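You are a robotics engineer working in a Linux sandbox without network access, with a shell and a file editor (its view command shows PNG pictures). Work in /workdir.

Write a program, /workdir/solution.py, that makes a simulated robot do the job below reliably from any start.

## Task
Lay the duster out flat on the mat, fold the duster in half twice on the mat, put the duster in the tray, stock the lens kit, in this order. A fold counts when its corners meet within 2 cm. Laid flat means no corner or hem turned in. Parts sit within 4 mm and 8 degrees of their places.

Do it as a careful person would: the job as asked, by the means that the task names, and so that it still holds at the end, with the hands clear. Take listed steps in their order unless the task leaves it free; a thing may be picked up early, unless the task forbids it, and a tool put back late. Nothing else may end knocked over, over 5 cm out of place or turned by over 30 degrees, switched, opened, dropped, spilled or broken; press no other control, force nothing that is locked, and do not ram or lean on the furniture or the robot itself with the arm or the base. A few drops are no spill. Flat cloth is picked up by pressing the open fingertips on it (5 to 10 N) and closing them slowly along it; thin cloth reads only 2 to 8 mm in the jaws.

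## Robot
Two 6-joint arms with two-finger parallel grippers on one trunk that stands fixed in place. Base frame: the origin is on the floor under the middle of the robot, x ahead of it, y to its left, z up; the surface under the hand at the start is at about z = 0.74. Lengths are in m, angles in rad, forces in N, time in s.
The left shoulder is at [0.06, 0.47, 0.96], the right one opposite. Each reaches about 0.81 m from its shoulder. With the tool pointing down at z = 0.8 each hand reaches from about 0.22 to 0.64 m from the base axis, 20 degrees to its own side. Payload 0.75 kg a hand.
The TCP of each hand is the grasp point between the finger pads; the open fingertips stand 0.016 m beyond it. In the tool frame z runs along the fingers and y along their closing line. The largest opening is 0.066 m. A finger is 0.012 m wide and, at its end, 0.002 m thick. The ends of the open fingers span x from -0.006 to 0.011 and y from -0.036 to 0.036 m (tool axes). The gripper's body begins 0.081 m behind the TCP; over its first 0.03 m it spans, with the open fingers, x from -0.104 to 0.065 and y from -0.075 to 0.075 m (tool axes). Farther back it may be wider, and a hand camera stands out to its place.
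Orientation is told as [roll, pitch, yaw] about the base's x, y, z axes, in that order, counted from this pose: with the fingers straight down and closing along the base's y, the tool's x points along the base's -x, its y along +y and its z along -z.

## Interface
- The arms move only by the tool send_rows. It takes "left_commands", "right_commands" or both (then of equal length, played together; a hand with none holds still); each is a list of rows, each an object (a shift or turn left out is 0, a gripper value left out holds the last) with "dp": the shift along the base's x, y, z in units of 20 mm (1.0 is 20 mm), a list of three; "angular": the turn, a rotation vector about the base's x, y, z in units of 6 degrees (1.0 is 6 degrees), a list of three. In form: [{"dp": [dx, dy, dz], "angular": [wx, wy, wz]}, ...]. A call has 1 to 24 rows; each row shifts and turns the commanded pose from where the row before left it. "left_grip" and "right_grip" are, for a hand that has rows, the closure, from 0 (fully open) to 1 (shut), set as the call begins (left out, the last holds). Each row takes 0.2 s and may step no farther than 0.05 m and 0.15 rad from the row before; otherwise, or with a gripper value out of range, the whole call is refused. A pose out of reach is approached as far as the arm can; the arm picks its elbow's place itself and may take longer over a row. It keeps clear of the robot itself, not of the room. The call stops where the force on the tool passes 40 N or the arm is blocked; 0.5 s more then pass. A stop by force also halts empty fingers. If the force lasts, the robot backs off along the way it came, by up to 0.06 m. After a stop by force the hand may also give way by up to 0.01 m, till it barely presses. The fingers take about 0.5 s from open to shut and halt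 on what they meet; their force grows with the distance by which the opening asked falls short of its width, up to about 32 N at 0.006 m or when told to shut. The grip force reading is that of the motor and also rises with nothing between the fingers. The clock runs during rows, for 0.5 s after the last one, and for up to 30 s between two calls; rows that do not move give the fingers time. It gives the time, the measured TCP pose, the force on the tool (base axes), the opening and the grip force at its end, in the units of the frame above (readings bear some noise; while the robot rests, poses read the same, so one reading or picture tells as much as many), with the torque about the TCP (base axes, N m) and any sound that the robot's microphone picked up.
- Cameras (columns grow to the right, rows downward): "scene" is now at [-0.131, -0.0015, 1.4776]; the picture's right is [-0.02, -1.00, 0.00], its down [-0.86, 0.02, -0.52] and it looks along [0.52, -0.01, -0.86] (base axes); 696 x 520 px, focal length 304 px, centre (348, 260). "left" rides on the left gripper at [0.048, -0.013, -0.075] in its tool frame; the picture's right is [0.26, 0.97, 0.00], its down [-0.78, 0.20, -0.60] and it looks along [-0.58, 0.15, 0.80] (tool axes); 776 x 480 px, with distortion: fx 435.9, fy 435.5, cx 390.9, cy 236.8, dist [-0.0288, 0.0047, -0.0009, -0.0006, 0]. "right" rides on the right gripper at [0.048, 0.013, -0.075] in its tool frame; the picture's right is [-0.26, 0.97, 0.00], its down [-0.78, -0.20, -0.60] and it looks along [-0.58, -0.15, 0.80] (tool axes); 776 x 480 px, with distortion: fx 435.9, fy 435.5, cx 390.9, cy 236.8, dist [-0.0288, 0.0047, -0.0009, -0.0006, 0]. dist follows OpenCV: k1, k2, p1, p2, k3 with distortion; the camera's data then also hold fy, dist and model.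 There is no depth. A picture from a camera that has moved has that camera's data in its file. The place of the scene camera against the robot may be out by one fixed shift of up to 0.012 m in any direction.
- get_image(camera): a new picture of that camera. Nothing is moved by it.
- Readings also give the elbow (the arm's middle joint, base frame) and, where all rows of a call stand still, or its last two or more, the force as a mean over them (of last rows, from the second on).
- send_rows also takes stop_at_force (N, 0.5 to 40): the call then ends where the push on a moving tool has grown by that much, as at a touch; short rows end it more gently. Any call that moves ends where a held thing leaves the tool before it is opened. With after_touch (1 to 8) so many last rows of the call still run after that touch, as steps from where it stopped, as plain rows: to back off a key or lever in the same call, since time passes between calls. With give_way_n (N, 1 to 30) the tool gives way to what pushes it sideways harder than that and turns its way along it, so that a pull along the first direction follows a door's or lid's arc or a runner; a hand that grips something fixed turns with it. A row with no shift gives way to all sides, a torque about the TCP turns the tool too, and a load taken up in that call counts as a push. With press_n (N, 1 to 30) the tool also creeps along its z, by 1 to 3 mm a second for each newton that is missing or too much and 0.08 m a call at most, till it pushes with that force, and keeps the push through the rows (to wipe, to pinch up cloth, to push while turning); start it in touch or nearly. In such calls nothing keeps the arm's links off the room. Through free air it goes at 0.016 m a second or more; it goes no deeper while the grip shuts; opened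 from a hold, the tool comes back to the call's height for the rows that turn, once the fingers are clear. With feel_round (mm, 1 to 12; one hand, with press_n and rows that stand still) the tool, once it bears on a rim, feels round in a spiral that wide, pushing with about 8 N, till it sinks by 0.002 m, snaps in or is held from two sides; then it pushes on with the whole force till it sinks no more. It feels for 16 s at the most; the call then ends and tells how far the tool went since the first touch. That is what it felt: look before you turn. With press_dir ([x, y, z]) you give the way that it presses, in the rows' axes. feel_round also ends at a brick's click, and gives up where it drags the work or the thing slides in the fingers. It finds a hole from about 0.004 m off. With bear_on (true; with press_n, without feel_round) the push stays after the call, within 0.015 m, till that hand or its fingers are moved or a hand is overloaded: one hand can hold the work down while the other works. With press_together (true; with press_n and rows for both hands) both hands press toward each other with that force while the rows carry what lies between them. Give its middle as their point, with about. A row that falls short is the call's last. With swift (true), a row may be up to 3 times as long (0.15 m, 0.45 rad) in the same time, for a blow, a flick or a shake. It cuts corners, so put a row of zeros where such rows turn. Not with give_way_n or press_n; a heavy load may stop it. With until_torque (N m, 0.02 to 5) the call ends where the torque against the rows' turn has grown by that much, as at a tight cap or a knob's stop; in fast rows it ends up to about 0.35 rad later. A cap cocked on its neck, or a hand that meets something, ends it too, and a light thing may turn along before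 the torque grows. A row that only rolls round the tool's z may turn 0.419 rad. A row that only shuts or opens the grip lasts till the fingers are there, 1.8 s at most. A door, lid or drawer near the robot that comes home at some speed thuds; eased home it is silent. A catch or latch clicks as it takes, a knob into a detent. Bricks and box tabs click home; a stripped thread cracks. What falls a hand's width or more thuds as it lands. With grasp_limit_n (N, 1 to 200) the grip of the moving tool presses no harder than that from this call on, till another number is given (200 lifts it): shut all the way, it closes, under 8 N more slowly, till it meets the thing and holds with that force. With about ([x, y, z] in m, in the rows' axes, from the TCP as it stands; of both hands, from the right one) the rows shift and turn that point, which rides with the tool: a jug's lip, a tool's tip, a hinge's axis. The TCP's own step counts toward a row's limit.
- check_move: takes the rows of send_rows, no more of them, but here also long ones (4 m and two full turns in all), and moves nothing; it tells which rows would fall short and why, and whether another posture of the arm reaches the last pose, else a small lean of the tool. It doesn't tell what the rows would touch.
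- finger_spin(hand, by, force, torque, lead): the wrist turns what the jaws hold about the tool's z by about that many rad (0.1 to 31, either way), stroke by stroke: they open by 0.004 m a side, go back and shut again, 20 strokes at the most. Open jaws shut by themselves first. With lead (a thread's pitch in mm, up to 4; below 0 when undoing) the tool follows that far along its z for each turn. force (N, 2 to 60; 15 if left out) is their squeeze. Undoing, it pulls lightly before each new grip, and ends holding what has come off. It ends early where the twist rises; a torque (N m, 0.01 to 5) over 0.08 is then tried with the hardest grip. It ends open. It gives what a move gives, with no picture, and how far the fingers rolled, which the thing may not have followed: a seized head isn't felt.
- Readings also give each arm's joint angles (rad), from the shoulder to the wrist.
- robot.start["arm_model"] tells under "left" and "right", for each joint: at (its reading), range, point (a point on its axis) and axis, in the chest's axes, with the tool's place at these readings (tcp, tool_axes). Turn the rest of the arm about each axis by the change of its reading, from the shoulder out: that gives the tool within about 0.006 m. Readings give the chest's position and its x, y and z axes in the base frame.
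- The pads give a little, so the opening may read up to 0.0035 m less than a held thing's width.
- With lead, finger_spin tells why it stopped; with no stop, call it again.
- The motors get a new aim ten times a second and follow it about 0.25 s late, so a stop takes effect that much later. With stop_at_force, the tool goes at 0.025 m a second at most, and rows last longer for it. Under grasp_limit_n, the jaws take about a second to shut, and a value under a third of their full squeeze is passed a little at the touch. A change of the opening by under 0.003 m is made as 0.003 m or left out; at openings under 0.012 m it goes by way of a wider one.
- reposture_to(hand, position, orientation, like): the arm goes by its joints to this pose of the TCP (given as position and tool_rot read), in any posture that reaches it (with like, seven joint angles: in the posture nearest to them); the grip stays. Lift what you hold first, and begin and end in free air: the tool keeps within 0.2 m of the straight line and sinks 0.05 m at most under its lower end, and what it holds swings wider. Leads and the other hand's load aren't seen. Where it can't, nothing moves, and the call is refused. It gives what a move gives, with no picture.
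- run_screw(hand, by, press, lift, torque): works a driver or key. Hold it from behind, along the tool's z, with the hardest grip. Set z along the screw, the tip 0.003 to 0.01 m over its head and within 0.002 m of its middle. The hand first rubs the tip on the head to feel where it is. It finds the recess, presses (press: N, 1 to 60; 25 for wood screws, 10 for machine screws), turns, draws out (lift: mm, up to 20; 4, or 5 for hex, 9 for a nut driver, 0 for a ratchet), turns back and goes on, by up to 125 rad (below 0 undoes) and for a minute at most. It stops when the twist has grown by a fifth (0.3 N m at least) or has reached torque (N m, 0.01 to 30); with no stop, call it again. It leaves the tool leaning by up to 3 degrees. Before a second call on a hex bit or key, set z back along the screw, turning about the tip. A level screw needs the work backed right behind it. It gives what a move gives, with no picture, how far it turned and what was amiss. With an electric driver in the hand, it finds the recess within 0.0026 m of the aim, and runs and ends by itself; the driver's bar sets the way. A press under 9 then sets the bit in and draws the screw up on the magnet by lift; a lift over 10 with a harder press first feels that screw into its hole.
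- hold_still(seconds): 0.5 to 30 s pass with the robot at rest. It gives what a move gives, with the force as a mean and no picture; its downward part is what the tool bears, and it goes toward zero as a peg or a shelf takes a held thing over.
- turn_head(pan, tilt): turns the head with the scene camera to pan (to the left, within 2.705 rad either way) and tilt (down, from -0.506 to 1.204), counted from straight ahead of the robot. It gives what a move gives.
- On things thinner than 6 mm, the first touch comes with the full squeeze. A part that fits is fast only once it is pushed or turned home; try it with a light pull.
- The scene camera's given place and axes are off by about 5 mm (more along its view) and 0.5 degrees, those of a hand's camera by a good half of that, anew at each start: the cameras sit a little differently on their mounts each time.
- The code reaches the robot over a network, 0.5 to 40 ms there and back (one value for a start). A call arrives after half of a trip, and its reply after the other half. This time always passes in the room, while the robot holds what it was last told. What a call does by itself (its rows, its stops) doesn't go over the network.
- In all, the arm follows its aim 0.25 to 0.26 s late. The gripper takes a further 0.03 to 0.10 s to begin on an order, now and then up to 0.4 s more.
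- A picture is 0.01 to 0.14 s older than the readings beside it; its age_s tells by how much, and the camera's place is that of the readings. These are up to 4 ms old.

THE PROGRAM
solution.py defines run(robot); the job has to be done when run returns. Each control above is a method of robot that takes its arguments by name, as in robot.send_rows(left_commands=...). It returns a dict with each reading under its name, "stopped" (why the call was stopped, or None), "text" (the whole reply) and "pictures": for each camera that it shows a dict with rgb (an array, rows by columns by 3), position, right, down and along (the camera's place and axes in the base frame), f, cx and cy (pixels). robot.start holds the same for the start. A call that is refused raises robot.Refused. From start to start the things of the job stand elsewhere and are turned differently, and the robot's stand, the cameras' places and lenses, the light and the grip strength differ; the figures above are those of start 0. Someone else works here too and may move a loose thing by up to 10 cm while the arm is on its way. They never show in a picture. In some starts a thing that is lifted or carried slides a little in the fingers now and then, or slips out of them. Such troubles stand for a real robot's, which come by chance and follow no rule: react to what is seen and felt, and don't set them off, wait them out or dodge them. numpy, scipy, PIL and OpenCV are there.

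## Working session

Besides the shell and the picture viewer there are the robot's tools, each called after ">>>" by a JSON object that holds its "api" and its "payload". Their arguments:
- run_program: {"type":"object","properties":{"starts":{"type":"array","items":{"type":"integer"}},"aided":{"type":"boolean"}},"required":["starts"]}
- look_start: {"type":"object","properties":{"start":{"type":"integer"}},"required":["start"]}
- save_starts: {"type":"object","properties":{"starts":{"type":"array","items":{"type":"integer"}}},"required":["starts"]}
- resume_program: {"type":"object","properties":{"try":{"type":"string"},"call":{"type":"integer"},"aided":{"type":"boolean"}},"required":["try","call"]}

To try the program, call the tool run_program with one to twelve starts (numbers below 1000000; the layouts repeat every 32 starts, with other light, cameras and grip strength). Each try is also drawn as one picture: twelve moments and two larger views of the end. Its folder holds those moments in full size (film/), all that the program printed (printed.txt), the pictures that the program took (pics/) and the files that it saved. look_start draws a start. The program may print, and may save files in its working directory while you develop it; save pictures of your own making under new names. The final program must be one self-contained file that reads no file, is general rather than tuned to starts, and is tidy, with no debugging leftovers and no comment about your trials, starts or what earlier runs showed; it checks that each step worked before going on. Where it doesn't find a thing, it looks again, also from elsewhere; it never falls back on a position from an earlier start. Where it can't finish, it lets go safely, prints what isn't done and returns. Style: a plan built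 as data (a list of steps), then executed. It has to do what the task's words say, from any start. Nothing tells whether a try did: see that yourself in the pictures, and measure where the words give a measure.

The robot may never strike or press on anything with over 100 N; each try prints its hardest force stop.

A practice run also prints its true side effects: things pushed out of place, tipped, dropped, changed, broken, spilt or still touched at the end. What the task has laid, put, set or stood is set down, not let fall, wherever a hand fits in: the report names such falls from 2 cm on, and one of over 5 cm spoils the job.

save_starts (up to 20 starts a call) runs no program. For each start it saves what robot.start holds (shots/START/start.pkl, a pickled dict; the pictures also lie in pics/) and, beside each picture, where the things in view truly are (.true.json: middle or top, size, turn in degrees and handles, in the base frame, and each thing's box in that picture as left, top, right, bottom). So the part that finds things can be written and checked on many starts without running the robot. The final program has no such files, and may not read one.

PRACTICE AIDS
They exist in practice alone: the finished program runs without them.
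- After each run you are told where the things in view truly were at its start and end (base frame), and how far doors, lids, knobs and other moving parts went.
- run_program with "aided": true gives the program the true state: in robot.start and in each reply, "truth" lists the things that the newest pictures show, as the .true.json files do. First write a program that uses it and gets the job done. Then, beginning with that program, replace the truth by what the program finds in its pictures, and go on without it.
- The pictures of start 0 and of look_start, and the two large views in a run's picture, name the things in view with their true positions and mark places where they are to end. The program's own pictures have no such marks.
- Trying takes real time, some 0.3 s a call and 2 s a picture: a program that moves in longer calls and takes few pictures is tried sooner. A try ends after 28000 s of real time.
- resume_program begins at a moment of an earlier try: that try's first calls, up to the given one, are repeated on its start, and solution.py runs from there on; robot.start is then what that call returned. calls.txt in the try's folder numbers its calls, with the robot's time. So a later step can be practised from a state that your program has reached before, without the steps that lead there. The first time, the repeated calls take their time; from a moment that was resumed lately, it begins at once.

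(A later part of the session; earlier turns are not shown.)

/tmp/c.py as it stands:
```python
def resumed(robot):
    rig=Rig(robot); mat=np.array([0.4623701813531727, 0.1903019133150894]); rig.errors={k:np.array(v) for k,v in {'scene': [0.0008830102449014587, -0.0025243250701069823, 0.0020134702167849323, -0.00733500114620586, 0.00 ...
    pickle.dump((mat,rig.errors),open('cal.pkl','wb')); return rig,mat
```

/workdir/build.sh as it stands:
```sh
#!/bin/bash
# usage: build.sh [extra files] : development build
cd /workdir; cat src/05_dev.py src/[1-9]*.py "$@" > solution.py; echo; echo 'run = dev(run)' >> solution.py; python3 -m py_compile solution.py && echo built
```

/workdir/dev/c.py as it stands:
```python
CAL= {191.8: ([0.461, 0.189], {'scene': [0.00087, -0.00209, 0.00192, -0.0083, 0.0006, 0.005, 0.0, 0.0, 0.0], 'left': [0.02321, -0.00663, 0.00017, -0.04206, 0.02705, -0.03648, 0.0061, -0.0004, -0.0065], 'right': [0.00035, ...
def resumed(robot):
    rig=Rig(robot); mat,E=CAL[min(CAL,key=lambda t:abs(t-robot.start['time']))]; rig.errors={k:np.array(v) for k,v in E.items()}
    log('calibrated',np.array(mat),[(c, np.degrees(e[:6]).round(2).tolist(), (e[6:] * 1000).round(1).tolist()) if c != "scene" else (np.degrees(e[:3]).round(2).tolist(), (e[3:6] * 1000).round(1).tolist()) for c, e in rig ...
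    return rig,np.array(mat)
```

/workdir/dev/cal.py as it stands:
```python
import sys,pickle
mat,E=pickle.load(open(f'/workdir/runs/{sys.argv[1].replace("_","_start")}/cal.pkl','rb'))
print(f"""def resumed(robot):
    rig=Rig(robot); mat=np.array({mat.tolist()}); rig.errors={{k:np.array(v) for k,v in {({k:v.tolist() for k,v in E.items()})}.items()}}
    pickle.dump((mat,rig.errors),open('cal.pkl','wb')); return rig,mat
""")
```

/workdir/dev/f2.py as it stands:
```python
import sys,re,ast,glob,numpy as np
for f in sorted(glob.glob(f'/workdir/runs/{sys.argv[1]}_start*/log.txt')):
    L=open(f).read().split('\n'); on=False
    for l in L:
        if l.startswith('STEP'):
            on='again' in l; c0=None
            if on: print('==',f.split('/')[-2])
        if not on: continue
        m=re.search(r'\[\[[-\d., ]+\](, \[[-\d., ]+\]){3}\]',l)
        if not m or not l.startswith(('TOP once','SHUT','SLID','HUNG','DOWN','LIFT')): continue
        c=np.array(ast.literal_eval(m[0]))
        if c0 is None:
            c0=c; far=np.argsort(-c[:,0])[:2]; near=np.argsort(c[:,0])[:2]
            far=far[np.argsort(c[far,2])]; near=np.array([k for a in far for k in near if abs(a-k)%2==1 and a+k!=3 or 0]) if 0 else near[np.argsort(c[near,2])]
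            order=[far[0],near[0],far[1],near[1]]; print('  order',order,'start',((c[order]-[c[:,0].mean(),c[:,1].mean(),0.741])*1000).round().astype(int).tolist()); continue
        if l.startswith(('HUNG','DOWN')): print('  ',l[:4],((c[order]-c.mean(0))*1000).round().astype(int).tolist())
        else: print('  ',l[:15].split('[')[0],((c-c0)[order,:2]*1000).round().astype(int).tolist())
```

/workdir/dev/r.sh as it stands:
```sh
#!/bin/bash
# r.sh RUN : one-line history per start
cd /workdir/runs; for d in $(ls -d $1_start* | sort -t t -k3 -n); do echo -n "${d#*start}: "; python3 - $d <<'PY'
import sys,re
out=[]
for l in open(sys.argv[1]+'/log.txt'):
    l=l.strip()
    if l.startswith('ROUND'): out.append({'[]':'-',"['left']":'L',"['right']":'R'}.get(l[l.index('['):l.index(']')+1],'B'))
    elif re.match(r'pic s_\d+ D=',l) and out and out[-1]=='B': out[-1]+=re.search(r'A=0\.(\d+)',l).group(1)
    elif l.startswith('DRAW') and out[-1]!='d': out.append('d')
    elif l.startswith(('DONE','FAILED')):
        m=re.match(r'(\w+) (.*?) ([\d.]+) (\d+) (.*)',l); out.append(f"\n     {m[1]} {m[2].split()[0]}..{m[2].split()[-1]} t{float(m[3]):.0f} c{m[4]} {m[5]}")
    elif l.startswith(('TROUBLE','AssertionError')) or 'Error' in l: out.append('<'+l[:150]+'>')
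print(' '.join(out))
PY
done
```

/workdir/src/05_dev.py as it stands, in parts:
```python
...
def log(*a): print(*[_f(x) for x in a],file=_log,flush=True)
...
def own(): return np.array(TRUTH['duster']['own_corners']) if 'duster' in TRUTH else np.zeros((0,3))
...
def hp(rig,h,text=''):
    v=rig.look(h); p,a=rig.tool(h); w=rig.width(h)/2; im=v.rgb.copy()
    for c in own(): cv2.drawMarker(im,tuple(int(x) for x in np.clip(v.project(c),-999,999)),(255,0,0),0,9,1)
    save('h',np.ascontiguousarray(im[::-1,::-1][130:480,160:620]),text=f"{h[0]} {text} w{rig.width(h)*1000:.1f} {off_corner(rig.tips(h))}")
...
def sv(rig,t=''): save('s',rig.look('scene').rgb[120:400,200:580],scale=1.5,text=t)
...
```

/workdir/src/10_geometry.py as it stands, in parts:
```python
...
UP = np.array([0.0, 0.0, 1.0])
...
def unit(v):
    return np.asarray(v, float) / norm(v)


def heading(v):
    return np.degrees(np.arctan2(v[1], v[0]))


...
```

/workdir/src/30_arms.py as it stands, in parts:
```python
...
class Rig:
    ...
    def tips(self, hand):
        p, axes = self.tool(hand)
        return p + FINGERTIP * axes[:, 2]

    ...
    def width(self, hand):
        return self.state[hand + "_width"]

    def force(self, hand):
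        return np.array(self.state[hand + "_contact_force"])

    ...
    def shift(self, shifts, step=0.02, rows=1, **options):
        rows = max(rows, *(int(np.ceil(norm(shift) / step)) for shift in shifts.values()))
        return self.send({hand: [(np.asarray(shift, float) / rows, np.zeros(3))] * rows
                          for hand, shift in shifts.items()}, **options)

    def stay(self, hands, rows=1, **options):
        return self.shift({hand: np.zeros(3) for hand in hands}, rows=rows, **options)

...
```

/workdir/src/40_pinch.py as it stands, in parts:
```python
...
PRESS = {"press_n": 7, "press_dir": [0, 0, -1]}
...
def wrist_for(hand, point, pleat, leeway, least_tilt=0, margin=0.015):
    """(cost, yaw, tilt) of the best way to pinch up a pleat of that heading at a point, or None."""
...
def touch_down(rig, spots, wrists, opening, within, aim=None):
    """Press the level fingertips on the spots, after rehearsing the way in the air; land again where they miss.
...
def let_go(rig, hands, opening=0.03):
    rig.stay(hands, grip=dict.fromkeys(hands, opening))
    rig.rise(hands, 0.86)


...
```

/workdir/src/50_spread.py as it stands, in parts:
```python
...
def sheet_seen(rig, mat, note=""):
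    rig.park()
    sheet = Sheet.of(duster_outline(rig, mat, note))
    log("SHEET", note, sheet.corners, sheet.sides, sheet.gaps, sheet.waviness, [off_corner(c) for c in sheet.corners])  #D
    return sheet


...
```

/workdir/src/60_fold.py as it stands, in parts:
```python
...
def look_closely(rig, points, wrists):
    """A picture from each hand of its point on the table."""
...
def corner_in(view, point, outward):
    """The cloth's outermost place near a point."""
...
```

>>> {"api": "run_program", "payload": {"starts": [0,1,2,3,4,5,6,8,9,12,14,30], "aided": true}}

```text
start 0: the program ran to its end; ended at 700 s after 519 calls; force stops 0; side effects: lens cloth is still touched; picture: runs/072_start0/film.png
truly, at the start (base frame, m): duster middle [0.465, 0.035, 0.756], its own corners [[0.46, 0.122, 0.741], [0.512, 0.048, 0.754], [0.449, -0.105, 0.743], [0.418, 0.025, 0.745]], 19% lying open; mat top [0.463, 0.089, 0.741], turned -90.0 degrees; tray top [0.403, -0.236, 0.744], turned -90.0 degrees; lens spray bottle middle [0.498, -0.416, 0.788], turned -163.0 degrees; lens brush middle [0.546, -0.381, 0.79], turned -57.0 degrees; air blower middle [0.737, -0.421, 0.79], turned 53.0 degrees; swab tube middle [0.309, -0.417, 0.78], turned 154.0 degrees; tray middle [0.435, -0.236, 0.752], turned -90.0 degrees
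truly, at the end (base frame, m): duster middle [0.405, 0.059, 1.194], its own corners [[0.467, 0.014, 1.123], [0.403, 0.084, 1.41], [0.444, 0.087, 1.142], [0.37, 0.1, 0.993]], 15% lying open; mat top [0.463, 0.089, 0.741], turned -90.0 degrees; tray top [0.403, -0.236, 0.744], turned -90.0 degrees; lens spray bottle middle [0.498, -0.416, 0.788], turned -163.0 degrees; lens brush middle [0.546, -0.381, 0.79], turned -57.0 degrees; air blower middle [0.737, -0.421, 0.79], turned 53.0 degrees; swab tube middle [0.309, -0.417, 0.78], turned 154.0 degrees; tray middle [0.435, -0.236, 0.752], turned -90.0 degrees
EXC

start 1: the program ran to its end; ended at 695 s after 519 calls; force stops 0; side effects: lens cloth is still touched; picture: runs/072_start1/film.png
truly, at the start (base frame, m): duster middle [0.448, 0.166, 0.763], its own corners [[0.369, 0.222, 0.741], [0.459, 0.182, 0.742], [0.532, 0.06, 0.741], [0.54, 0.192, 0.742]], 20% lying open; mat top [0.463, 0.189, 0.741], turned -90.0 degrees; tray top [0.403, -0.136, 0.744], turned -90.0 degrees; lens spray bottle middle [0.439, -0.324, 0.788], turned 95.0 degrees; lens brush middle [0.584, -0.278, 0.79], turned -62.0 degrees; air blower middle [0.647, -0.208, 0.79], turned 89.0 degrees; swab tube middle [0.651, -0.292, 0.78], turned 47.0 degrees; tray middle [0.435, -0.136, 0.752], turned -90.0 degrees
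truly, at the end (base frame, m): duster middle [0.293, 0.157, 0.751], its own corners [[0.473, 0.276, 0.748], [0.224, 0.34, 0.771], [0.199, 0.02, 0.784], [0.379, -0.012, 0.746]], 71% lying open; mat top [0.463, 0.189, 0.741], turned -90.0 degrees; tray top [0.403, -0.136, 0.744], turned -90.0 degrees; lens brush middle [0.584, -0.278, 0.79], turned -62.0 degrees; air blower middle [0.647, -0.208, 0.79], turned 89.0 degrees; swab tube middle [0.651, -0.292, 0.78], turned 47.0 degrees; thumb nut middle [0.348, 0.534, 0.747], turned -90.0 degrees; thumb nut middle [0.423, 0.534, 0.747], turned -90.0 degrees; tray middle [0.435, -0.136, 0.752], turned -90.0 degrees; thumb nut middle [0.383, 0.599, 0.747], turned -90.0 degrees; screw terminal middle [0.323, 0.684, 0.756], turned -90.0 degrees; clamp bar middle [0.538, 0.539, 0.744], turned 0.0 degrees; screw terminal middle [0.323, 0.716, 0.756], turned -90.0 degrees; supply module middle [0.473, 0.644, 0.761], turned -95.0 degrees
EXC

start 2: the program ran to its end; ended at 743 s after 519 calls; force stops 0; side effects: lens cloth is still touched; picture: runs/072_start2/film.png
truly, at the start (base frame, m): duster middle [0.551, 0.108, 0.761], its own corners [[0.515, 0.182, 0.741], [0.577, 0.123, 0.75], [0.607, -0.019, 0.741], [0.642, 0.106, 0.741]], 22% lying open; mat top [0.513, 0.089, 0.741], turned -90.0 degrees; tray top [0.453, -0.236, 0.744], turned -90.0 degrees; lens spray bottle middle [0.444, -0.391, 0.788], turned 132.0 degrees; lens brush middle [0.662, -0.441, 0.79], turned -110.0 degrees; air blower middle [0.713, -0.398, 0.79], turned -99.0 degrees; swab tube middle [0.37, -0.423, 0.78], turned 1.0 degrees; tray middle [0.485, -0.236, 0.752], turned -90.0 degrees
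truly, at the end (base frame, m): duster middle [0.367, -0.081, 1.269], its own corners [[0.416, -0.084, 1.403], [0.367, -0.041, 1.393], [0.415, -0.049, 1.109], [0.411, -0.06, 1.121]], 8% lying open; mat top [0.513, 0.089, 0.741], turned -90.0 degrees; tray top [0.453, -0.236, 0.744], turned -90.0 degrees; lens spray bottle middle [0.444, -0.391, 0.788], turned 132.0 degrees; lens brush middle [0.662, -0.441, 0.79], turned -110.0 degrees; air blower middle [0.713, -0.398, 0.79], turned -99.0 degrees; swab tube middle [0.37, -0.423, 0.78], turned 1.0 degrees
EXC

start 3: the program ran to its end; ended at 685 s after 519 calls; force stops 0; side effects: none; picture: runs/072_start3/film.png
truly, at the start (base frame, m): duster middle [0.411, 0.043, 0.76], its own corners [[0.383, 0.104, 0.741], [0.418, 0.064, 0.759], [0.461, -0.078, 0.742], [0.361, 0.016, 0.746]], 20% lying open; mat top [0.463, 0.089, 0.741], turned -90.0 degrees; tray top [0.403, -0.236, 0.744], turned -90.0 degrees; lens spray bottle middle [0.622, -0.447, 0.788], turned 27.0 degrees; lens brush middle [0.629, -0.357, 0.79], turned -71.0 degrees; air blower middle [0.317, -0.422, 0.79], turned -60.0 degrees; swab tube middle [0.501, -0.386, 0.78], turned 1.0 degrees; tray middle [0.435, -0.236, 0.752], turned -90.0 degrees
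truly, at the end (base frame, m): duster middle [0.309, 0.101, 0.725], its own corners [[0.214, -0.02, 0.62], [0.235, 0.276, 0.67], [0.476, 0.229, 0.747], [0.414, -0.073, 0.751]], 72% lying open; mat top [0.463, 0.089, 0.741], turned -90.0 degrees; tray top [0.403, -0.236, 0.744], turned -90.0 degrees; lens spray bottle middle [0.622, -0.447, 0.788], turned 27.0 degrees; lens brush middle [0.629, -0.357, 0.79], turned -71.0 degrees; air blower middle [0.317, -0.422, 0.79], turned -60.0 degrees; swab tube middle [0.501, -0.386, 0.78], turned 1.0 degrees; thumb nut middle [0.348, 0.434, 0.747], turned -90.0 degrees; screw terminal middle [0.323, 0.584, 0.756], turned -90.0 degrees; thumb nut middle [0.383, 0.499, 0.747], turned -90.0 degrees; thumb nut middle [0.423, 0.434, 0.747], turned -90.0 degrees; screw terminal middle [0.323, 0.616, 0.756], turned -90.0 degrees; supply module middle [0.473, 0.544, 0.761], turned -95.0 degrees; tray middle [0.435, -0.236, 0.752], turned -90.0 degrees; clamp bar middle [0.538, 0.439, 0.744], turned 0.0 degrees; backup battery middle [0.573, 0.544, 0.761], turned -86.0 degrees
the duster slipped
EXC

start 4: the program ran to its end; ended at 689 s after 519 calls; force stops 0; side effects: lens cloth is still touched; picture: runs/072_start4/film.png
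truly, at the start (base frame, m): duster middle [0.477, 0.146, 0.76], its own corners [[0.47, 0.228, 0.741], [0.515, 0.163, 0.741], [0.456, 0.003, 0.743], [0.536, 0.152, 0.742]], 21% lying open; mat top [0.463, 0.189, 0.741], turned -90.0 degrees; tray top [0.403, -0.136, 0.744], turned -90.0 degrees; lens spray bottle middle [0.651, -0.227, 0.788], turned -163.0 degrees; lens brush middle [0.651, -0.314, 0.79], turned -60.0 degrees; air blower middle [0.402, -0.309, 0.79], turned -78.0 degrees; swab tube middle [0.541, -0.339, 0.78], turned -107.0 degrees; tray middle [0.435, -0.136, 0.752], turned -90.0 degrees
truly, at the end (base frame, m): duster middle [0.318, -0.057, 1.262], its own corners [[0.416, -0.017, 1.389], [0.334, -0.029, 1.103], [0.307, -0.09, 1.088], [0.334, -0.083, 1.308]], 9% lying open; mat top [0.463, 0.189, 0.741], turned -90.0 degrees; tray top [0.403, -0.136, 0.744], turned -90.0 degrees; lens brush middle [0.651, -0.314, 0.79], turned -60.0 degrees; air blower middle [0.402, -0.309, 0.79], turned -78.0 degrees; swab tube middle [0.541, -0.339, 0.78], turned -107.0 degrees; tray middle [0.435, -0.136, 0.752], turned -90.0 degrees
EXC

start 5: the program ran to its end; ended at 723 s after 519 calls; force stops 0; side effects: lens cloth is still touched; picture: runs/072_start5/film.png
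truly, at the start (base frame, m): duster middle [0.408, 0.177, 0.761], its own corners [[0.355, 0.236, 0.741], [0.423, 0.199, 0.752], [0.508, 0.087, 0.741], [0.47, 0.186, 0.748]], 18% lying open; mat top [0.463, 0.189, 0.741], turned -90.0 degrees; tray top [0.403, -0.136, 0.744], turned -90.0 degrees; lens spray bottle middle [0.314, -0.331, 0.788], turned -83.0 degrees; lens brush middle [0.646, -0.291, 0.79], turned -87.0 degrees; air blower middle [0.58, -0.361, 0.79], turned -106.0 degrees; swab tube middle [0.619, -0.131, 0.78], turned -168.0 degrees; tray middle [0.435, -0.136, 0.752], turned -90.0 degrees
truly, at the end (base frame, m): duster middle [0.413, 0.322, 0.979], its own corners [[0.434, 0.274, 0.777], [0.47, 0.325, 0.935], [0.423, 0.361, 1.17], [0.41, 0.35, 0.894]], 9% lying open; mat top [0.463, 0.189, 0.741], turned -90.0 degrees; tray top [0.403, -0.136, 0.744], turned -90.0 degrees; lens spray bottle middle [0.314, -0.331, 0.788], turned -83.0 degrees; lens brush middle [0.646, -0.291, 0.79], turned -87.0 degrees; air blower middle [0.58, -0.361, 0.79], turned -106.0 degrees; swab tube middle [0.619, -0.131, 0.78], turned -168.0 degrees; tray middle [0.435, -0.136, 0.752], turned -90.0 degrees
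EXC

start 6: the program ran to its end; ended at 317 s after 268 calls; force stops 0; side effects: none; picture: runs/072_start6/film.png
truly, at the start (base frame, m): duster middle [0.441, 0.149, 0.764], its own corners [[0.418, 0.224, 0.741], [0.467, 0.159, 0.741], [0.434, 0.009, 0.742], [0.503, 0.154, 0.741]], 20% lying open; tray top [0.403, -0.136, 0.744], turned -90.0 degrees; lens spray bottle middle [0.379, -0.305, 0.788], turned -79.0 degrees; lens brush middle [0.687, -0.238, 0.79], turned -116.0 degrees; air blower middle [0.324, -0.383, 0.79], turned -56.0 degrees; swab tube middle [0.498, -0.342, 0.78], turned 172.0 degrees; tray middle [0.435, -0.136, 0.752], turned -90.0 degrees; leaflet middle [0.794, 0.01, 0.873], turned -88.0 degrees; thumb nut middle [0.423, 0.534, 0.747], turned -90.0 degrees; thumb nut middle [0.348, 0.534, 0.747], turned -90.0 degrees
truly, at the end (base frame, m): duster middle [0.439, 0.087, 0.743], its own corners [[0.595, 0.158, 0.741], [0.597, 0.149, 0.745], [0.284, 0.158, 0.747], [0.279, 0.162, 0.742]], 51% lying open; mat top [0.463, 0.189, 0.741], turned -90.0 degrees; tray top [0.403, -0.136, 0.744], turned -90.0 degrees; lens spray bottle middle [0.379, -0.305, 0.788], turned -79.0 degrees; lens brush middle [0.687, -0.238, 0.79], turned -116.0 degrees; air blower middle [0.324, -0.383, 0.79], turned -56.0 degrees; swab tube middle [0.498, -0.342, 0.78], turned 172.0 degrees; thumb nut middle [0.348, 0.534, 0.747], turned -90.0 degrees; thumb nut middle [0.423, 0.534, 0.747], turned -90.0 degrees; thumb nut middle [0.383, 0.599, 0.747], turned -90.0 degrees; screw terminal middle [0.323, 0.684, 0.756], turned -90.0 degrees; screw terminal middle [0.323, 0.716, 0.756], turned -90.0 degrees; supply module middle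 [0.473, 0.644, 0.761], turned -95.0 degrees; clamp bar middle [0.538, 0.539, 0.744], turned 0.0 degrees; tray middle [0.435, -0.136, 0.752], turned -90.0 degrees
the duster's edge is not where it was
the duster's edge is not where it was
the duster's edge is not where it was
the duster's edge is not where it was
the duster's edge is not where it was
the duster's edge is not where it was
not done: fold the duster again
not done: lay the duster out flat
not done: fold the duster once
not done: fold the duster again

start 8: the program ran to its end; ended at 754 s after 519 calls; force stops 0; side effects: lens cloth is still touched; picture: runs/072_start8/film.png
truly, at the start (base frame, m): duster middle [0.472, 0.224, 0.763], its own corners [[0.415, 0.292, 0.741], [0.484, 0.229, 0.746], [0.571, 0.125, 0.741], [0.444, 0.181, 0.741]], 19% lying open; mat top [0.513, 0.239, 0.741], turned -90.0 degrees; tray top [0.453, -0.086, 0.744], turned -90.0 degrees; lens spray bottle middle [0.515, -0.265, 0.788], turned -111.0 degrees; lens brush middle [0.654, -0.163, 0.79], turned -59.0 degrees; air blower middle [0.416, -0.238, 0.79], turned 22.0 degrees; swab tube middle [0.534, -0.32, 0.78], turned -174.0 degrees; tray middle [0.485, -0.086, 0.752], turned -90.0 degrees
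truly, at the end (base frame, m): duster middle [0.374, 0.06, 1.213], its own corners [[0.37, 0.122, 1.016], [0.405, 0.074, 1.136], [0.42, 0.088, 1.407], [0.407, 0.081, 1.148]], 9% lying open; mat top [0.513, 0.239, 0.741], turned -90.0 degrees; tray top [0.453, -0.086, 0.744], turned -90.0 degrees; lens spray bottle middle [0.515, -0.265, 0.788], turned -111.0 degrees; air blower middle [0.416, -0.238, 0.79], turned 22.0 degrees; swab tube middle [0.534, -0.32, 0.78], turned -174.0 degrees; tray middle [0.485, -0.086, 0.752], turned -90.0 degrees
EXC

start 9: the program ran to its end; ended at 678 s after 519 calls; force stops 0; side effects: lens cloth is still touched; picture: runs/072_start9/film.png
truly, at the start (base frame, m): duster middle [0.536, 0.074, 0.763], its own corners [[0.495, 0.157, 0.741], [0.557, 0.097, 0.753], [0.559, -0.057, 0.742], [0.603, 0.064, 0.741]], 17% lying open; mat top [0.513, 0.089, 0.741], turned -90.0 degrees; tray top [0.453, -0.236, 0.744], turned -90.0 degrees; lens spray bottle middle [0.34, -0.385, 0.788], turned -128.0 degrees; lens brush middle [0.706, -0.423, 0.79], turned -57.0 degrees; air blower middle [0.59, -0.414, 0.79], turned -75.0 degrees; swab tube middle [0.459, -0.435, 0.78], turned 20.0 degrees; tray middle [0.485, -0.236, 0.752], turned -90.0 degrees
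truly, at the end (base frame, m): duster middle [0.464, 0.143, 1.124], its own corners [[0.478, -0.048, 1.15], [0.495, 0.123, 1.049], [0.462, 0.345, 1.186], [0.422, 0.137, 0.985]], 24% lying open; mat top [0.513, 0.089, 0.741], turned -90.0 degrees; tray top [0.453, -0.236, 0.744], turned -90.0 degrees; lens spray bottle middle [0.34, -0.385, 0.788], turned -128.0 degrees; lens brush middle [0.706, -0.423, 0.79], turned -57.0 degrees; air blower middle [0.59, -0.414, 0.79], turned -75.0 degrees; swab tube middle [0.459, -0.435, 0.78], turned 20.0 degrees
the duster slipped
EXC

start 12: the program ran to its end; ended at 713 s after 519 calls; force stops 0; side effects: lens cloth is still touched; picture: runs/072_start12/film.png
truly, at the start (base frame, m): duster middle [0.391, 0.083, 0.762], its own corners [[0.373, 0.175, 0.741], [0.422, 0.103, 0.742], [0.36, -0.069, 0.741], [0.452, 0.092, 0.741]], 22% lying open; mat top [0.463, 0.139, 0.741], turned -90.0 degrees; tray top [0.403, -0.186, 0.744], turned -90.0 degrees; lens spray bottle middle [0.618, -0.238, 0.788], turned -127.0 degrees; lens brush middle [0.716, -0.339, 0.79], turned -85.0 degrees; air blower middle [0.48, -0.356, 0.79], turned 139.0 degrees; swab tube middle [0.376, -0.4, 0.78], turned -12.0 degrees; tray middle [0.435, -0.186, 0.752], turned -90.0 degrees
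truly, at the end (base frame, m): duster middle [0.37, -0.046, 1.249], its own corners [[0.372, 0.004, 1.089], [0.402, -0.009, 1.276], [0.438, -0.102, 1.286], [0.371, -0.028, 1.082]], 11% lying open; mat top [0.463, 0.139, 0.741], turned -90.0 degrees; tray top [0.403, -0.186, 0.744], turned -90.0 degrees; lens spray bottle middle [0.618, -0.238, 0.788], turned -127.0 degrees; lens brush middle [0.716, -0.339, 0.79], turned -85.0 degrees; air blower middle [0.48, -0.356, 0.79], turned 139.0 degrees; swab tube middle [0.376, -0.4, 0.78], turned -12.0 degrees; tray middle [0.435, -0.186, 0.752], turned -90.0 degrees
the duster's edge is not where it was
EXC

start 14: the program ran to its end; ended at 680 s after 519 calls; force stops 0; side effects: lens cloth is still touched; picture: runs/072_start14/film.png
truly, at the start (base frame, m): duster middle [0.509, 0.165, 0.761], its own corners [[0.508, 0.244, 0.741], [0.549, 0.175, 0.741], [0.508, 0.023, 0.741], [0.456, 0.162, 0.742]], 20% lying open; mat top [0.463, 0.189, 0.741], turned -90.0 degrees; tray top [0.403, -0.136, 0.744], turned -90.0 degrees; lens spray bottle middle [0.441, -0.347, 0.788], turned 104.0 degrees; lens brush middle [0.614, -0.277, 0.79], turned -124.0 degrees; air blower middle [0.531, -0.345, 0.79], turned -158.0 degrees; swab tube middle [0.404, -0.297, 0.78], turned -96.0 degrees; tray middle [0.435, -0.136, 0.752], turned -90.0 degrees
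truly, at the end (base frame, m): duster middle [0.347, 0.219, 0.746], its own corners [[0.31, 0.02, 0.741], [0.477, 0.166, 0.742], [0.301, 0.418, 0.744], [0.486, 0.277, 0.746]], 52% lying open; mat top [0.463, 0.189, 0.741], turned -90.0 degrees; lens spray bottle middle [0.441, -0.347, 0.788], turned 104.0 degrees; lens brush middle [0.614, -0.277, 0.79], turned -124.0 degrees; air blower middle [0.531, -0.345, 0.79], turned -158.0 degrees; thumb nut middle [0.423, 0.534, 0.747], turned -90.0 degrees; tray middle [0.435, -0.136, 0.752], turned -90.0 degrees; clamp bar middle [0.538, 0.539, 0.744], turned 0.0 degrees; thumb nut middle [0.348, 0.534, 0.747], turned -90.0 degrees; thumb nut middle [0.383, 0.599, 0.747], turned -90.0 degrees; supply module middle [0.473, 0.644, 0.761], turned -95.0 degrees; backup battery middle [0.573, 0.644, 0.761], turned -86.0 degrees; lens wipe carton middle [0.883, 0.299, 0.757], turned -87.0 degrees; screw terminal middle [0.323, 0.684, 0.756], turned -90.0 degrees
EXC

start 30: the program ran to its end; ended at 708 s after 519 calls; force stops 0; side effects: none; picture: runs/072_start30/film.png
truly, at the start (base frame, m): duster middle [0.494, 0.23, 0.762], its own corners [[0.465, 0.326, 0.741], [0.517, 0.25, 0.758], [0.569, 0.114, 0.741], [0.407, 0.165, 0.746]], 24% lying open; mat top [0.463, 0.289, 0.741], turned -90.0 degrees; tray top [0.403, -0.036, 0.744], turned -90.0 degrees; lens spray bottle middle [0.296, -0.193, 0.788], turned 57.0 degrees; lens brush middle [0.572, -0.243, 0.79], turned -87.0 degrees; air blower middle [0.407, -0.235, 0.79], turned -28.0 degrees; swab tube middle [0.505, -0.21, 0.78], turned -75.0 degrees; tray middle [0.435, -0.036, 0.752], turned -90.0 degrees
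truly, at the end (base frame, m): duster middle [0.348, 0.265, 0.737], its own corners [[0.226, 0.431, 0.706], [0.514, 0.413, 0.741], [0.491, 0.099, 0.741], [0.222, 0.121, 0.686]], 89% lying open; mat top [0.463, 0.289, 0.741], turned -90.0 degrees; tray top [0.403, -0.036, 0.744], turned -90.0 degrees; lens spray bottle middle [0.296, -0.193, 0.788], turned 57.0 degrees; lens brush middle [0.572, -0.243, 0.79], turned -87.0 degrees; air blower middle [0.407, -0.235, 0.79], turned -28.0 degrees; swab tube middle [0.505, -0.21, 0.78], turned -75.0 degrees; thumb nut middle [0.348, 0.634, 0.747], turned -90.0 degrees; thumb nut middle [0.423, 0.634, 0.747], turned -90.0 degrees; thumb nut middle [0.383, 0.699, 0.747], turned -90.0 degrees
EXC
```

```bash
cd /workdir; dev/r.sh 072 | cut -c1-260 | grep -v 'edge is not where it was> $' | uniq
```

```text
0: - R B051 B027 R L R B049 B078 - d 
     DONE lay..flat t286 c207 [[314.0, 315.0, 442.0], 0.96, 0.755] 
     FAILED fold..once t337 c245 [[42.0, 314.0, 334.0], 0.53, 0.757] - - - - L R L R L R B052 - L B035 - L <AssertionError: too many calls>
1: - L R B036 B037 L R B045 B086 - d - B084 - d 
     DONE lay..flat t333 c247 [[310.0, 316.0, 449.0], 0.97, 0.755] 
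     DONE fold..once t380 c285 [[10.0, 313.0, 322.0], 0.5, 0.755] 
     FAILED fold..again t486 c371 [[40.0, 46.0, 65.0], 0.24, 0.773] - L R L R L B049 B087 <AssertionError: too many calls>
2: - L R B023 - L B042 B092 - B090 R B054 B078 - B075 - d 
     DONE lay..flat t448 c313 [[314.0, 317.0, 443.0], 1.0, 0.748] 
     DONE fold..once t508 c356 [[6.0, 313.0, 317.0], 0.49, 0.752] 
     DONE fold..again t611 c433 [[8.0, 13.0, 16.0], 0.24, 0.771] - L R L R <AssertionError: too many calls>
3: - L R B051 B083 - d 
     DONE lay..flat t166 c120 [[316.0, 318.0, 444.0], 0.98, 0.752] 
     DONE fold..once t218 c160 [[8.0, 315.0, 318.0], 0.5, 0.755] <TROUBLE 222 the duster slipped> 
     FAILED fold..again t293 c222 [[15.0, 53.0, 55.0], 0.11, 0.936] R L R L R L R B044 B064 L B059 B088 - <AssertionError: too many calls>
4: - L R B047 B054 L B037 B081 - d 
     DONE lay..flat t306 c222 [[312.0, 315.0, 443.0], 1.0, 0.751] 
     DONE fold..once t357 c262 [[9.0, 317.0, 318.0], 0.53, 0.753] 
     DONE fold..again t467 c350 [[5.0, 11.0, 11.0], 0.25, 0.767] - L R L R L R <AssertionError: too many calls>
5: - L R L R B048 B087 - d 
     DONE lay..flat t271 c188 [[315.0, 316.0, 448.0], 1.0, 0.745] 
     DONE fold..once t323 c226 [[17.0, 317.0, 321.0], 0.52, 0.764] 
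     FAILED fold..again t453 c328 [[35.0, 40.0, 40.0], 0.24, 0.77] - R L R L R L R L <AssertionError: too many calls>
6: - L R B044 B087 - d 
     DONE lay..flat t170 c122 [[312.0, 314.0, 443.0], 0.96, 0.756] 
     FAILED fold..again t312 c266 [[9.0, 316.0, 318.0], 0.51, 0.758]
8: - L R B047 B082 - d - L B046 B046 L R L R L B053 B085 - d - L B050 B079 R B048 B081 - L <AssertionError: too many calls>
9: - L R B041 B086 - d 
     DONE lay..flat t217 c174 [[314.0, 317.0, 449.0], 0.99, 0.756] 
     DONE fold..once t275 c216 [[27.0, 316.0, 329.0], 0.51, 0.766] 
     FAILED fold..again t387 c305 [[99.0, 130.0, 131.0], 0.29, 0.786] - R L B049 B088 - B077 - d 
     DONE lay..flat t580 c444 [[308.0, 314.0, 436.0], 0.94, 0.756] <TROUBLE 478 the duster slipped> 
     FAILED fold..once t620 c478 [[197.0, 209.0, 256.0], 0.2, 0.932] R L B <AssertionError: too many calls>
12: - L R B054 B087 - B083 - d 
     DONE lay..flat t210 c149 [[313.0, 314.0, 445.0], 0.98, 0.748] 
     DONE fold..once t261 c187 [[13.0, 317.0, 323.0], 0.51, 0.759] 
     FAILED fold..again t367 c272 [[16.0, 19.0, 22.0], 0.25, 0.771] - R L B046 B079 - d 
     DONE lay..flat t525 c384 [[317.0, 317.0, 450.0], 1.0, 0.749] 
     FAILED fold..again t633 c469 [[17.0, 300.0, 302.0], 0.43, 0.778] R L R <AssertionError: too many calls>
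14: - L R L B063 - L R L R L R L B041 B048 R B057 B048 L B057 <AssertionError: too many calls>
30: - L R B052 B089 - d 
     DONE lay..flat t281 c205 [[307.0, 311.0, 445.0], 0.96, 0.757] 
     FAILED fold..once t336 c248 [[28.0, 315.0, 322.0], 0.48, 0.762] - - - - L R L B052 B079 - d - B081 - d <AssertionError: too many calls>
```

```bash
cd /workdir && python3 dev/f2.py 072 | sed 's/np.int64//g' | cut -c1-150 | uniq | head -90
```

```text
== 072_start1
  order [(1), (0), (2), (3)] start [[152, 3, 0], [-161, -4, 0], [161, 3, 1], [-151, -1, 8]]
   SHUT 315 right  [[1, -10], [0, -13], [-8, -16], [15, -13]]
   SLID  [[1, -10], [0, -13], [-11, -14], [28, -8]]
   SHUT 343 left 0 [[-20, 3], [9, -6], [-28, 5], [29, -6]]
   HUNG [[3, 25, 19], [-10, 9, -22], [24, 1, 6], [-18, -36, -1]]
   DOWN [[-17, 25, 0], [17, 8, -1], [0, 3, 5], [1, -36, -4]]
== 072_start12
  order [(3), (2), (0), (1)] start [[155, 0, 0], [-162, -4, 0], [161, 0, 4], [-153, 5, 0]]
   SHUT 217 right  [[0, -6], [0, -6], [-8, -11], [3, -10]]
   SLID  [[0, -6], [0, -6], [-11, -8], [15, -8]]
   SHUT 244 left 0 [[-12, 1], [24, 10], [-21, 2], [36, 7]]
   HUNG [[2, 2, -7], [1, -1, -6], [6, 1, 2], [-7, -3, 11]]
   DOWN [[7, 2, -1], [5, 4, -1], [2, -2, 4], [-14, -3, -3]]
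== 072_start12
  order [(2), (3), (1), (0)] start [[160, -8, 0], [-155, 4, 0], [155, 2, 8], [-161, 3, 3]]
   SHUT 454 right  [[-1, -7], [0, -21], [-4, -13], [7, -26]]
   SLID  [[-3, -9], [9, -20], [-6, -19], [14, -23]]
== 072_start2
  order [(2), (1), (3), (0)] start [[159, -2, 0], [-158, 0, 2], [154, 2, 0], [-154, 0, 3]]
   SHUT 383 right  [[-2, -9], [-1, -6], [-3, -12], [-1, -7]]
   SLID  [[-2, -9], [0, -7], [-10, -12], [12, -7]]
   SHUT 405 left 0 [[-17, 1], [18, 4], [-22, -2], [19, 1]]
   HUNG [[4, 5, -3], [-11, -1, -3], [29, 0, 8], [-22, -5, -3]]
   DOWN [[-1, 7, -2], [-1, -1, -1], [-3, 2, 3], [6, -7, -2]]
== 072_start3
  order [(0), (3), (1), (2)] start [[160, 1, 2], [-158, -2, 3], [152, 1, 2], [-155, -1, 3]]
   SHUT 196 right  [[-1, -6], [2, -14], [-2, -8], [3, -17]]
   SLID  [[-1, -6], [2, -14], [-11, -10], [12, -14]]
   SHUT 219 left 0 [[-37, 19], [4, -13], [-35, 12], [11, -14]]
   HUNG [[4, 25, 0], [-12, -26, 0], [18, 20, 0], [-11, -18, 1]]
== 072_start4
  order [(2), (0), (1), (3)] start [[157, 0, 3], [-161, -3, 0], [156, 3, 4], [-153, 1, 1]]
   SHUT 295 right  [[-2, -4], [0, -7], [0, -2], [1, -11]]
   SLID  [[-5, -4], [0, -7], [0, -3], [16, -9]]
   SHUT 322 left 0 [[-17, 4], [18, 3], [-16, 6], [20, -3]]
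   HUNG [[9, 5, 5], [0, 4, -1], [0, 0, -3], [-8, -10, -1]]
   DOWN [[0, 4, 3], [0, -2, -2], [1, 4, 1], [-1, -7, -3]]
== 072_start5
  order [(0), (1), (3), (2)] start [[161, 5, 0], [-156, 4, 0], [155, 5, 2], [-159, -13, 1]]
   SHUT 262 right  [[0, -1], [0, 0], [-1, -1], [-1, 0]]
   SHUT 278 right  [[0, -12], [2, -10], [-5, -12], [6, -11]]
   SLID  [[0, -12], [2, -10], [-16, -15], [21, -3]]
   SHUT 300 left 0 [[-11, -6], [26, 7], [-19, -9], [32, 8]]
   HUNG [[8, 8, -1], [12, 16, -1], [14, 5, 13], [-36, -27, -10]]
   DOWN [[-1, 7, -2], [0, 13, -3], [-9, 6, 1], [10, -27, 5]]
== 072_start6
  order [(0), (3), (1), (2)] start [[156, 1, 0], [-160, 5, 1], [158, -8, 4], [-155, 1, 6]]
== 072_start6
  order [(0), (3), (1), (2)] start [[156, 1, 0], [-160, 5, 1], [158, -8, 4], [-155, 1, 6]]
== 072_start6
  order [(0), (3), (1), (2)] start [[156, 1, 0], [-160, 5, 1], [158, -8, 4], [-155, 1, 6]]
== 072_start6
  order [(0), (3), (1), (2)] start [[156, 1, 0], [-160, 5, 1], [158, -8, 4], [-155, 1, 6]]
== 072_start6
  order [(0), (3), (1), (2)] start [[156, 1, 0], [-160, 5, 1], [158, -8, 4], [-155, 1, 6]]
== 072_start6
  order [(0), (3), (1), (2)] start [[156, 1, 0], [-160, 5, 1], [158, -8, 4], [-155, 1, 6]]
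== 072_start9
  order [(0), (3), (1), (2)] start [[164, -20, 0], [-151, 6, 2], [151, 4, 12], [-164, 8, 4]]
   SHUT 249 right  [[-5, -16], [0, -6], [-2, -18], [0, -6]]
   SLID  [[-5, -16], [0, -5], [-6, -17], [15, -1]]
   SHUT 277 left 0 [[-5, -16], [0, -5], [-26, -6], [11, -1]]
   HUNG [[11, -52, -15], [-68, -17, -13], [38, 25, 27], [19, 43, 0]]
   DOWN [[40, -78, -4], [-29, -8, -4], [-17, 39, 11], [7, 47, -3]]
```

```bash
cd /workdir && grep -n 'press_n' dev/*.py | cut -c1-200 | head -30; for f in y1 y3 y4; do echo "--- $f"; cat dev/$f.py | cut -c1-220; done
```

```text
dev/e2.py:13:    b.move(left=(None,None),hold=6,press_n=6,grip={'left':1.0})
dev/e6.py:33:            still(b,[h],6,press_n=8,press_dir=[0,0,-1])
dev/e6.py:35:            kw=dict(press_n=8,press_dir=[0,0,-1])
dev/e8.py:10:    P=dict(press_n=6,press_dir=[0,0,-1])
dev/lib0.py:58:    b.move(**{h:(None,None)},hold=3,press_n=6,grip={h:1.0})
dev/lib1.py:108:    b.move(**{h:None},hold=3,press_n=6,grip={h:1.0}); b.sync(h)
dev/x1.py:3:    P=dict(press_n=7,press_dir=[0,0,-1])
--- y1
def clamp(rig,hand,edge,outward,wrist,opening=0.045,step_up=0.003,out=0.008):
    touch_down(rig,{hand:edge+outward*(out-opening/2)},{hand:wrist},opening)
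    sign=-np.sign(rig.tool(hand)[1][:2,1]@outward)
    def roll(w): return sign*min(20,np.degrees(np.arcsin(min(1,step_up/w))))
    rock(rig,{hand:roll(opening)},2); rock(rig,{hand:roll(opening)},1)
    inner=rig.tips(hand)[:2]-outward*opening/2
    for width in np.r_[np.arange(opening-0.007,0.005,-0.007),0]:
        way=(inner+outward*width/2-rig.tips(hand)[:2])@outward*outward
        spin=at(towards(rig.pose(hand)[3]),0)*np.radians(roll(width+1e-4)-roll_of(rig,hand))
        way=at(way,0)-np.cross(spin,FINGERTIP*rig.tool(hand)[1][:,2])
        rig.send({hand:[(way/2,spin/2)]*2+[(np.zeros(3),np.zeros(3))]},grip={hand:width},**PRESS)
        if width<0.032: hp(rig,hand,f'{roll_of(rig,hand):.1f}/{roll(width+1e-4):.1f}')
    rig.stay([hand],grip={hand:0},grasp_limit_n=30,**PRESS)
def run(robot):
    rig,mat=resumed(robot); sheet=sheet_seen(rig,mat,'twice'); log('SPREAD',spread_of())
    fl,fr,nr,nl=sheet.corners; edge=(fr+nr)/2; out=towards(heading(fr-nr)-90)
    w=wrist_for('right',edge-0.015*out,heading(fr-nr),20)[1:]
    rig.move({'right':tips_at(edge,0.88,*w)})
    clamp(rig,'right',edge,out,w); log('SPREAD',spread_of()); carry_in(rig,mat,w)
--- y3
def run(robot):
    rig,mat=resumed(robot); print(robot.start['truth'][0] if 0 else TRUTH.get('duster'))
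    W={"left": (-180, -36), "right": (0, 36)}
    right, line = rig.tips("right")[:2], (rig.tips("left") - rig.tips("right"))[:2]
    width, begun = norm(line) + 0.002, heading(line)
    sv(rig,'closed'); log('C',own())
    for z in (0.77,0.80,0.84,0.88,0.92):
        rig.move(crest_poses(right, begun, width, z, W),step=0.015); sv(rig,str(z)); log('C',z,own(),span(rig))
    for h in HANDS: save('h',rig.look(h).rgb)
    s=stretch(rig,0.14); sv(rig,'stretched'); log('C',own(),span(rig))
--- y4
RIGHT=['right']
def take_arch(rig,spot,tilt=20,opening=0.055):
    pose=tips_at(spot,TABLE+0.006,0,tilt)
    rig.move({'right':[pose+np.r_[z*UP,0,0,0] for z in (0.1,0.05,0.015)]},grip={'right':opening})
    rig.settle({'right':pose},0.002); hp(rig,'right')
    rig.stay(RIGHT,grip={'right':0},grasp_limit_n=30); rig.stay(RIGHT,rows=3); hp(rig,'right'); log('SPREAD closed',spread_of())
def run(robot):
    rig,mat=resumed(robot); log('SPREAD',spread_of())
    spot=np.array([0.332,0.068]); take_arch(rig,spot)
    goal=mat+[-0.06,-0.325]
    if MODE=='A':
        end=goal-[0.072,0]
        rig.move({'right':[tips_at(spot+[0.02,0],0.80,0,15),tips_at(spot+[0.08,0],0.93,0,5)]},step=0.02); sv(rig,'hung'); log('SPREAD',spread_of())
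        rig.move({'right':tips_at(end+[0.165,0],0.93,0,5)},step=0.02)
        for sh,z,t in [(1,0.15,5),(0.8,0.125,10),(0.45,0.08,20),(0.2,0.04,28),(0,0.012,30)]:
            rig.move({'right':tips_at(end+[0.165*sh,0],TABLE+0.003+z,0,t)},step=0.015)
            if sh in (0.8,0): sv(rig,str(sh)); log('SPREAD',spread_of())
    else:
        end=goal-[0,0.068]
        for p,z,yaw in [(spot+[0,-0.02],0.775,15),(spot+[0.03,-0.07],0.80,50),(np.array([goal[0],-0.06]),0.815,85),(np.array([goal[0],-0.13]),0.81,90),(end+[0,0.015],0.785,90),(end,0.757,90)]:
            rig.move({'right':tips_at(p,z,yaw,20)},step=0.015); sv(rig,str(z)); log('SPREAD',spread_of())
    rig.stay(RIGHT,grip={'right':0.02}); rig.rise(RIGHT,0.88); rig.park(); sv(rig); log('SPREAD',spread_of(),TRUTH['duster'])
```

```bash
cd /workdir && python3 dev/m.py 072_1,072_3 7 270 h,s 52 75; grep -E 'SHUT|AIM|TOUCH|SLID|WRIST' runs/072_start3/log.txt | tail -32 | cut -c1-130
```

```text
(1890, 950)
WRIST [0.444, -0.06] 89.9908 [7.6109, 89.9908, 11]
TOUCH ['left', [1.1, -1.2], [-0.2, -0.2, -0.2], [-3.8, 2.3, 8.1]] ['right', [-1.3, -1.0], [0.0, 0.7, -0.4], [-2.5, -4.6, 8.9]]
SHUT 148 left 0.0074 27.0 [0.446, 0.237, 0.745] [[0.59, 0.241, 0.741], [0.319, 0.238, 0.741], [0.301, -0.072, 0.741], [0.582, -0.0
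SHUT 149 right 0.0022 10.7 [0.444, -0.047, 0.748] [[0.59, 0.241, 0.741], [0.319, 0.238, 0.741], [0.301, -0.072, 0.741], [0.582, -0
WRIST [0.44, -0.008] 90.5485 [13.6022, 90.5485, 32]
AIM right 0.7478 [15.1, 14.8]
TOUCH ['right', [-1.2, -9.8], [-0.5, -0.0, -0.1], [-4.0, -3.9, 7.7]]
AIM right 0.7474 [8.3, 7.5]
TOUCH ['right', [-0.4, -2.8], [-0.4, 0.1, -0.1], [-2.6, -5.0, 9.8]]
AIM right 0.7468 [0.6, 1.1]
TOUCH ['right', [-0.7, 4.0], [0.4, -0.0, 0.1], [-4.6, -6.2, 7.6]]
AIM right 0.7474 [4.7, 4.8]
TOUCH ['right', [1.2, 0.2], [0.1, -0.0, -0.0], [-4.1, -4.2, 8.1]]
SHUT 196 right 0.0033 3.3 [0.442, 0.001, 0.751] [[0.595, 0.133, 0.743], [0.586, 0.131, 0.743], [0.284, 0.12, 0.745], [0.28, 0.122,
TOUCH ['left', [-1.5, 0.9], [0.3, 0.4, 0.1], [-3.1, 2.9, 8.5]]
SLID [5.094, -27.261] [[0.595, 0.133, 0.743], [0.577, 0.129, 0.743], [0.293, 0.123, 0.743], [0.28, 0.122, 0.746]]
AIM left 0.7437 [6.0, 5.8]
TOUCH ['left', [-1.5, -3.2], [0.3, 0.2, -0.1], [-5.7, 4.5, 9.7]]
AIM left 0.7437 [8.9, 8.9]
TOUCH ['left', [-1.1, -0.1], [0.1, -0.1, -0.1], [-4.3, 2.8, 5.9]]
SHUT 219 left 0.0076 13.3 [0.443, 0.132, 0.747] [[0.559, 0.158, 0.742], [0.553, 0.151, 0.744], [0.292, 0.123, 0.743], [0.282, 0.12
```

```bash
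cd /workdir && python3 dev/cal.py 072_3 > /tmp/c.py && cat > dev/w2.py <<'EOF'
MAXCALLS[0]=200
def rel(c0): return ((own()-c0)*1000).round().astype(int).tolist()
def shut(rig,h,P=PRESS):
    rig.stay([h],grip={h:0},grasp_limit_n=30,**P); rig.stay([h],**P)
def run(robot):
    rig,mat=resumed(robot); sheet=sheet_seen(rig,mat,'once'); c0=own(); log('C0',c0); h='left'
    # double pinch at the near stack
    inward=unit(unit(sheet.corners[0]-sheet.corners[3])+unit(sheet.corners[2]-sheet.corners[3])); W={h:(heading(inward),25)}
    c=corner_in(look_closely(rig,{h:sheet.corners[3]},W)[h],sheet.corners[3],-inward)
    touch_down(rig,{h:c+0.025*inward},W,0.044,0.002); hp(rig,h,'land1'); log('R land1',rel(c0))
    shut(rig,h); hp(rig,h,'shut1'); log('R shut1',rel(c0),rig.width(h))
    rig.shift({h:0.012*UP}); rig.stay([h],grip={h:0.044}); rig.stay([h],rows=2); hp(rig,h,'open'); log('R open',rel(c0))
    rig.shift({h:-0.012*UP}); rig.stay([h],rows=4,**PRESS); hp(rig,h,'land2'); log('R land2',rel(c0),(rig.tips(h)[:2]-c)@inward)
    shut(rig,h); hp(rig,h,'shut2'); log('R shut2',rel(c0),rig.width(h))
    rig.shift({h:0.05*UP},grasp_limit_n=200); hp(rig,h,'lift'); log('R lift',rel(c0),rig.width(h)); sv(rig,'lift')
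    rig.shift({h:-0.045*UP}); let_go(rig,[h])
    # hard pinch at the far stack
    inward=unit(unit(sheet.corners[3]-sheet.corners[0])+unit(sheet.corners[1]-sheet.corners[0])); W={h:wrist_for(h,sheet.corners[0]+0.025*inward,heading(inward),20)[1:]}; log('W',W)
    c=corner_in(look_closely(rig,{h:sheet.corners[0]},W)[h],sheet.corners[0],-inward)
    touch_down(rig,{h:c+0.027*inward},W,0.044,0.002); hp(rig,h,'land'); z=rig.tips(h)[2]
    P=dict(PRESS,press_n=24); rig.stay([h],rows=5,**P); hp(rig,h,'hard'); log('R hard',rel(c0),rig.tips(h)[2]-z,rig.force(h))
    shut(rig,h,P); hp(rig,h,'shut'); log('R shut',rel(c0),rig.width(h))
    rig.shift({h:0.06*UP},grasp_limit_n=200); hp(rig,h,'lift'); log('R lift',rel(c0),rig.width(h)); sv(rig,'lift')
EOF
./build.sh /tmp/c.py dev/w2.py
```

```text
built
```

>>> {"api": "resume_program", "payload": {"try": "072_start3", "call": 160, "aided": true}}

```text
start 3: the program ran to its end; ended at 245 s after 30 calls; force stops 0; side effects: none; picture: runs/073_start3/film.png
truly, at the start (base frame, m): duster middle [0.411, 0.043, 0.76], its own corners [[0.383, 0.104, 0.741], [0.418, 0.064, 0.759], [0.461, -0.078, 0.742], [0.361, 0.016, 0.746]], 20% lying open; mat top [0.463, 0.089, 0.741], turned -90.0 degrees; tray top [0.403, -0.236, 0.744], turned -90.0 degrees; lens spray bottle middle [0.622, -0.447, 0.788], turned 27.0 degrees; lens brush middle [0.629, -0.357, 0.79], turned -71.0 degrees; air blower middle [0.317, -0.422, 0.79], turned -60.0 degrees; swab tube middle [0.501, -0.386, 0.78], turned 1.0 degrees; tray middle [0.435, -0.236, 0.752], turned -90.0 degrees
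truly, at the end (base frame, m): duster middle [0.433, 0.067, 0.743], its own corners [[0.596, 0.139, 0.743], [0.573, 0.149, 0.741], [0.278, 0.144, 0.751], [0.279, 0.136, 0.746]], 50% lying open; mat top [0.463, 0.089, 0.741], turned -90.0 degrees; tray top [0.403, -0.236, 0.744], turned -90.0 degrees; lens spray bottle middle [0.622, -0.447, 0.788], turned 27.0 degrees; lens brush middle [0.629, -0.357, 0.79], turned -71.0 degrees; air blower middle [0.317, -0.422, 0.79], turned -60.0 degrees; swab tube middle [0.501, -0.386, 0.78], turned 1.0 degrees; thumb nut middle [0.348, 0.434, 0.747], turned -90.0 degrees; thumb nut middle [0.423, 0.434, 0.747], turned -90.0 degrees; tray middle [0.435, -0.236, 0.752], turned -90.0 degrees; thumb nut middle [0.383, 0.499, 0.747], turned -90.0 degrees; clamp bar middle [0.538, 0.439, 0.744], turned 0.0 degrees
EXC
```

```bash
cd /workdir; grep -E '^(R |C0|W |TOUCH|CORNER|Trace|  File|\w*Error)' runs/073_start3/log.txt | cut -c1-200; tail -3 runs/073_start3/log.txt | cut -c1-300; python3 dev/m.py 073_3 5 380 h,s
```

```text
C0 [[0.596, 0.139, 0.743], [0.588, 0.139, 0.743], [0.281, 0.137, 0.744], [0.278, 0.136, 0.744]]
CORNER [0.28, 0.143] [0.279, 0.135] [0.6, -0.7]
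TOUCH ['left', [-0.1, -0.3], [0.4, 0.6, 0.0], [-3.2, 4.3, 9.4]]
R land1 [[0, 0, 0], [0, 0, 0], [1, -1, 1], [1, 0, 1]]
R shut1 [[0, 0, 0], [-10, 6, -2], [-5, -5, 12], [1, 0, 2]] 0.0019
R open [[0, 0, 0], [-11, 7, -2], [-4, 4, 0], [0, 1, -2]]
R land2 [[0, 0, 0], [-11, 7, -2], [-1, 3, 0], [0, 1, -1]] 0.0328
R shut2 [[0, 0, 0], [-11, 7, -2], [7, 6, 9], [1, 0, 1]] 0.0019
R lift [[0, 0, 0], [-14, 10, -2], [1, 10, 47], [1, 0, 1]] 0.0019
Traceback (most recent call last):
  File "solution.py", line 32, in run
  File "solution.py", line 2061, in run
TypeError: 'NoneType' object is not subscriptable
                                                                                                       ~~~~~~~~~~~~~~~~~~~~~~~~~~~~~~~~~~~~~~~~~~~~~~~~~~~~~~~~~~~~~^^^^
TypeError: 'NoneType' object is not subscriptable

(1900, 578)
```

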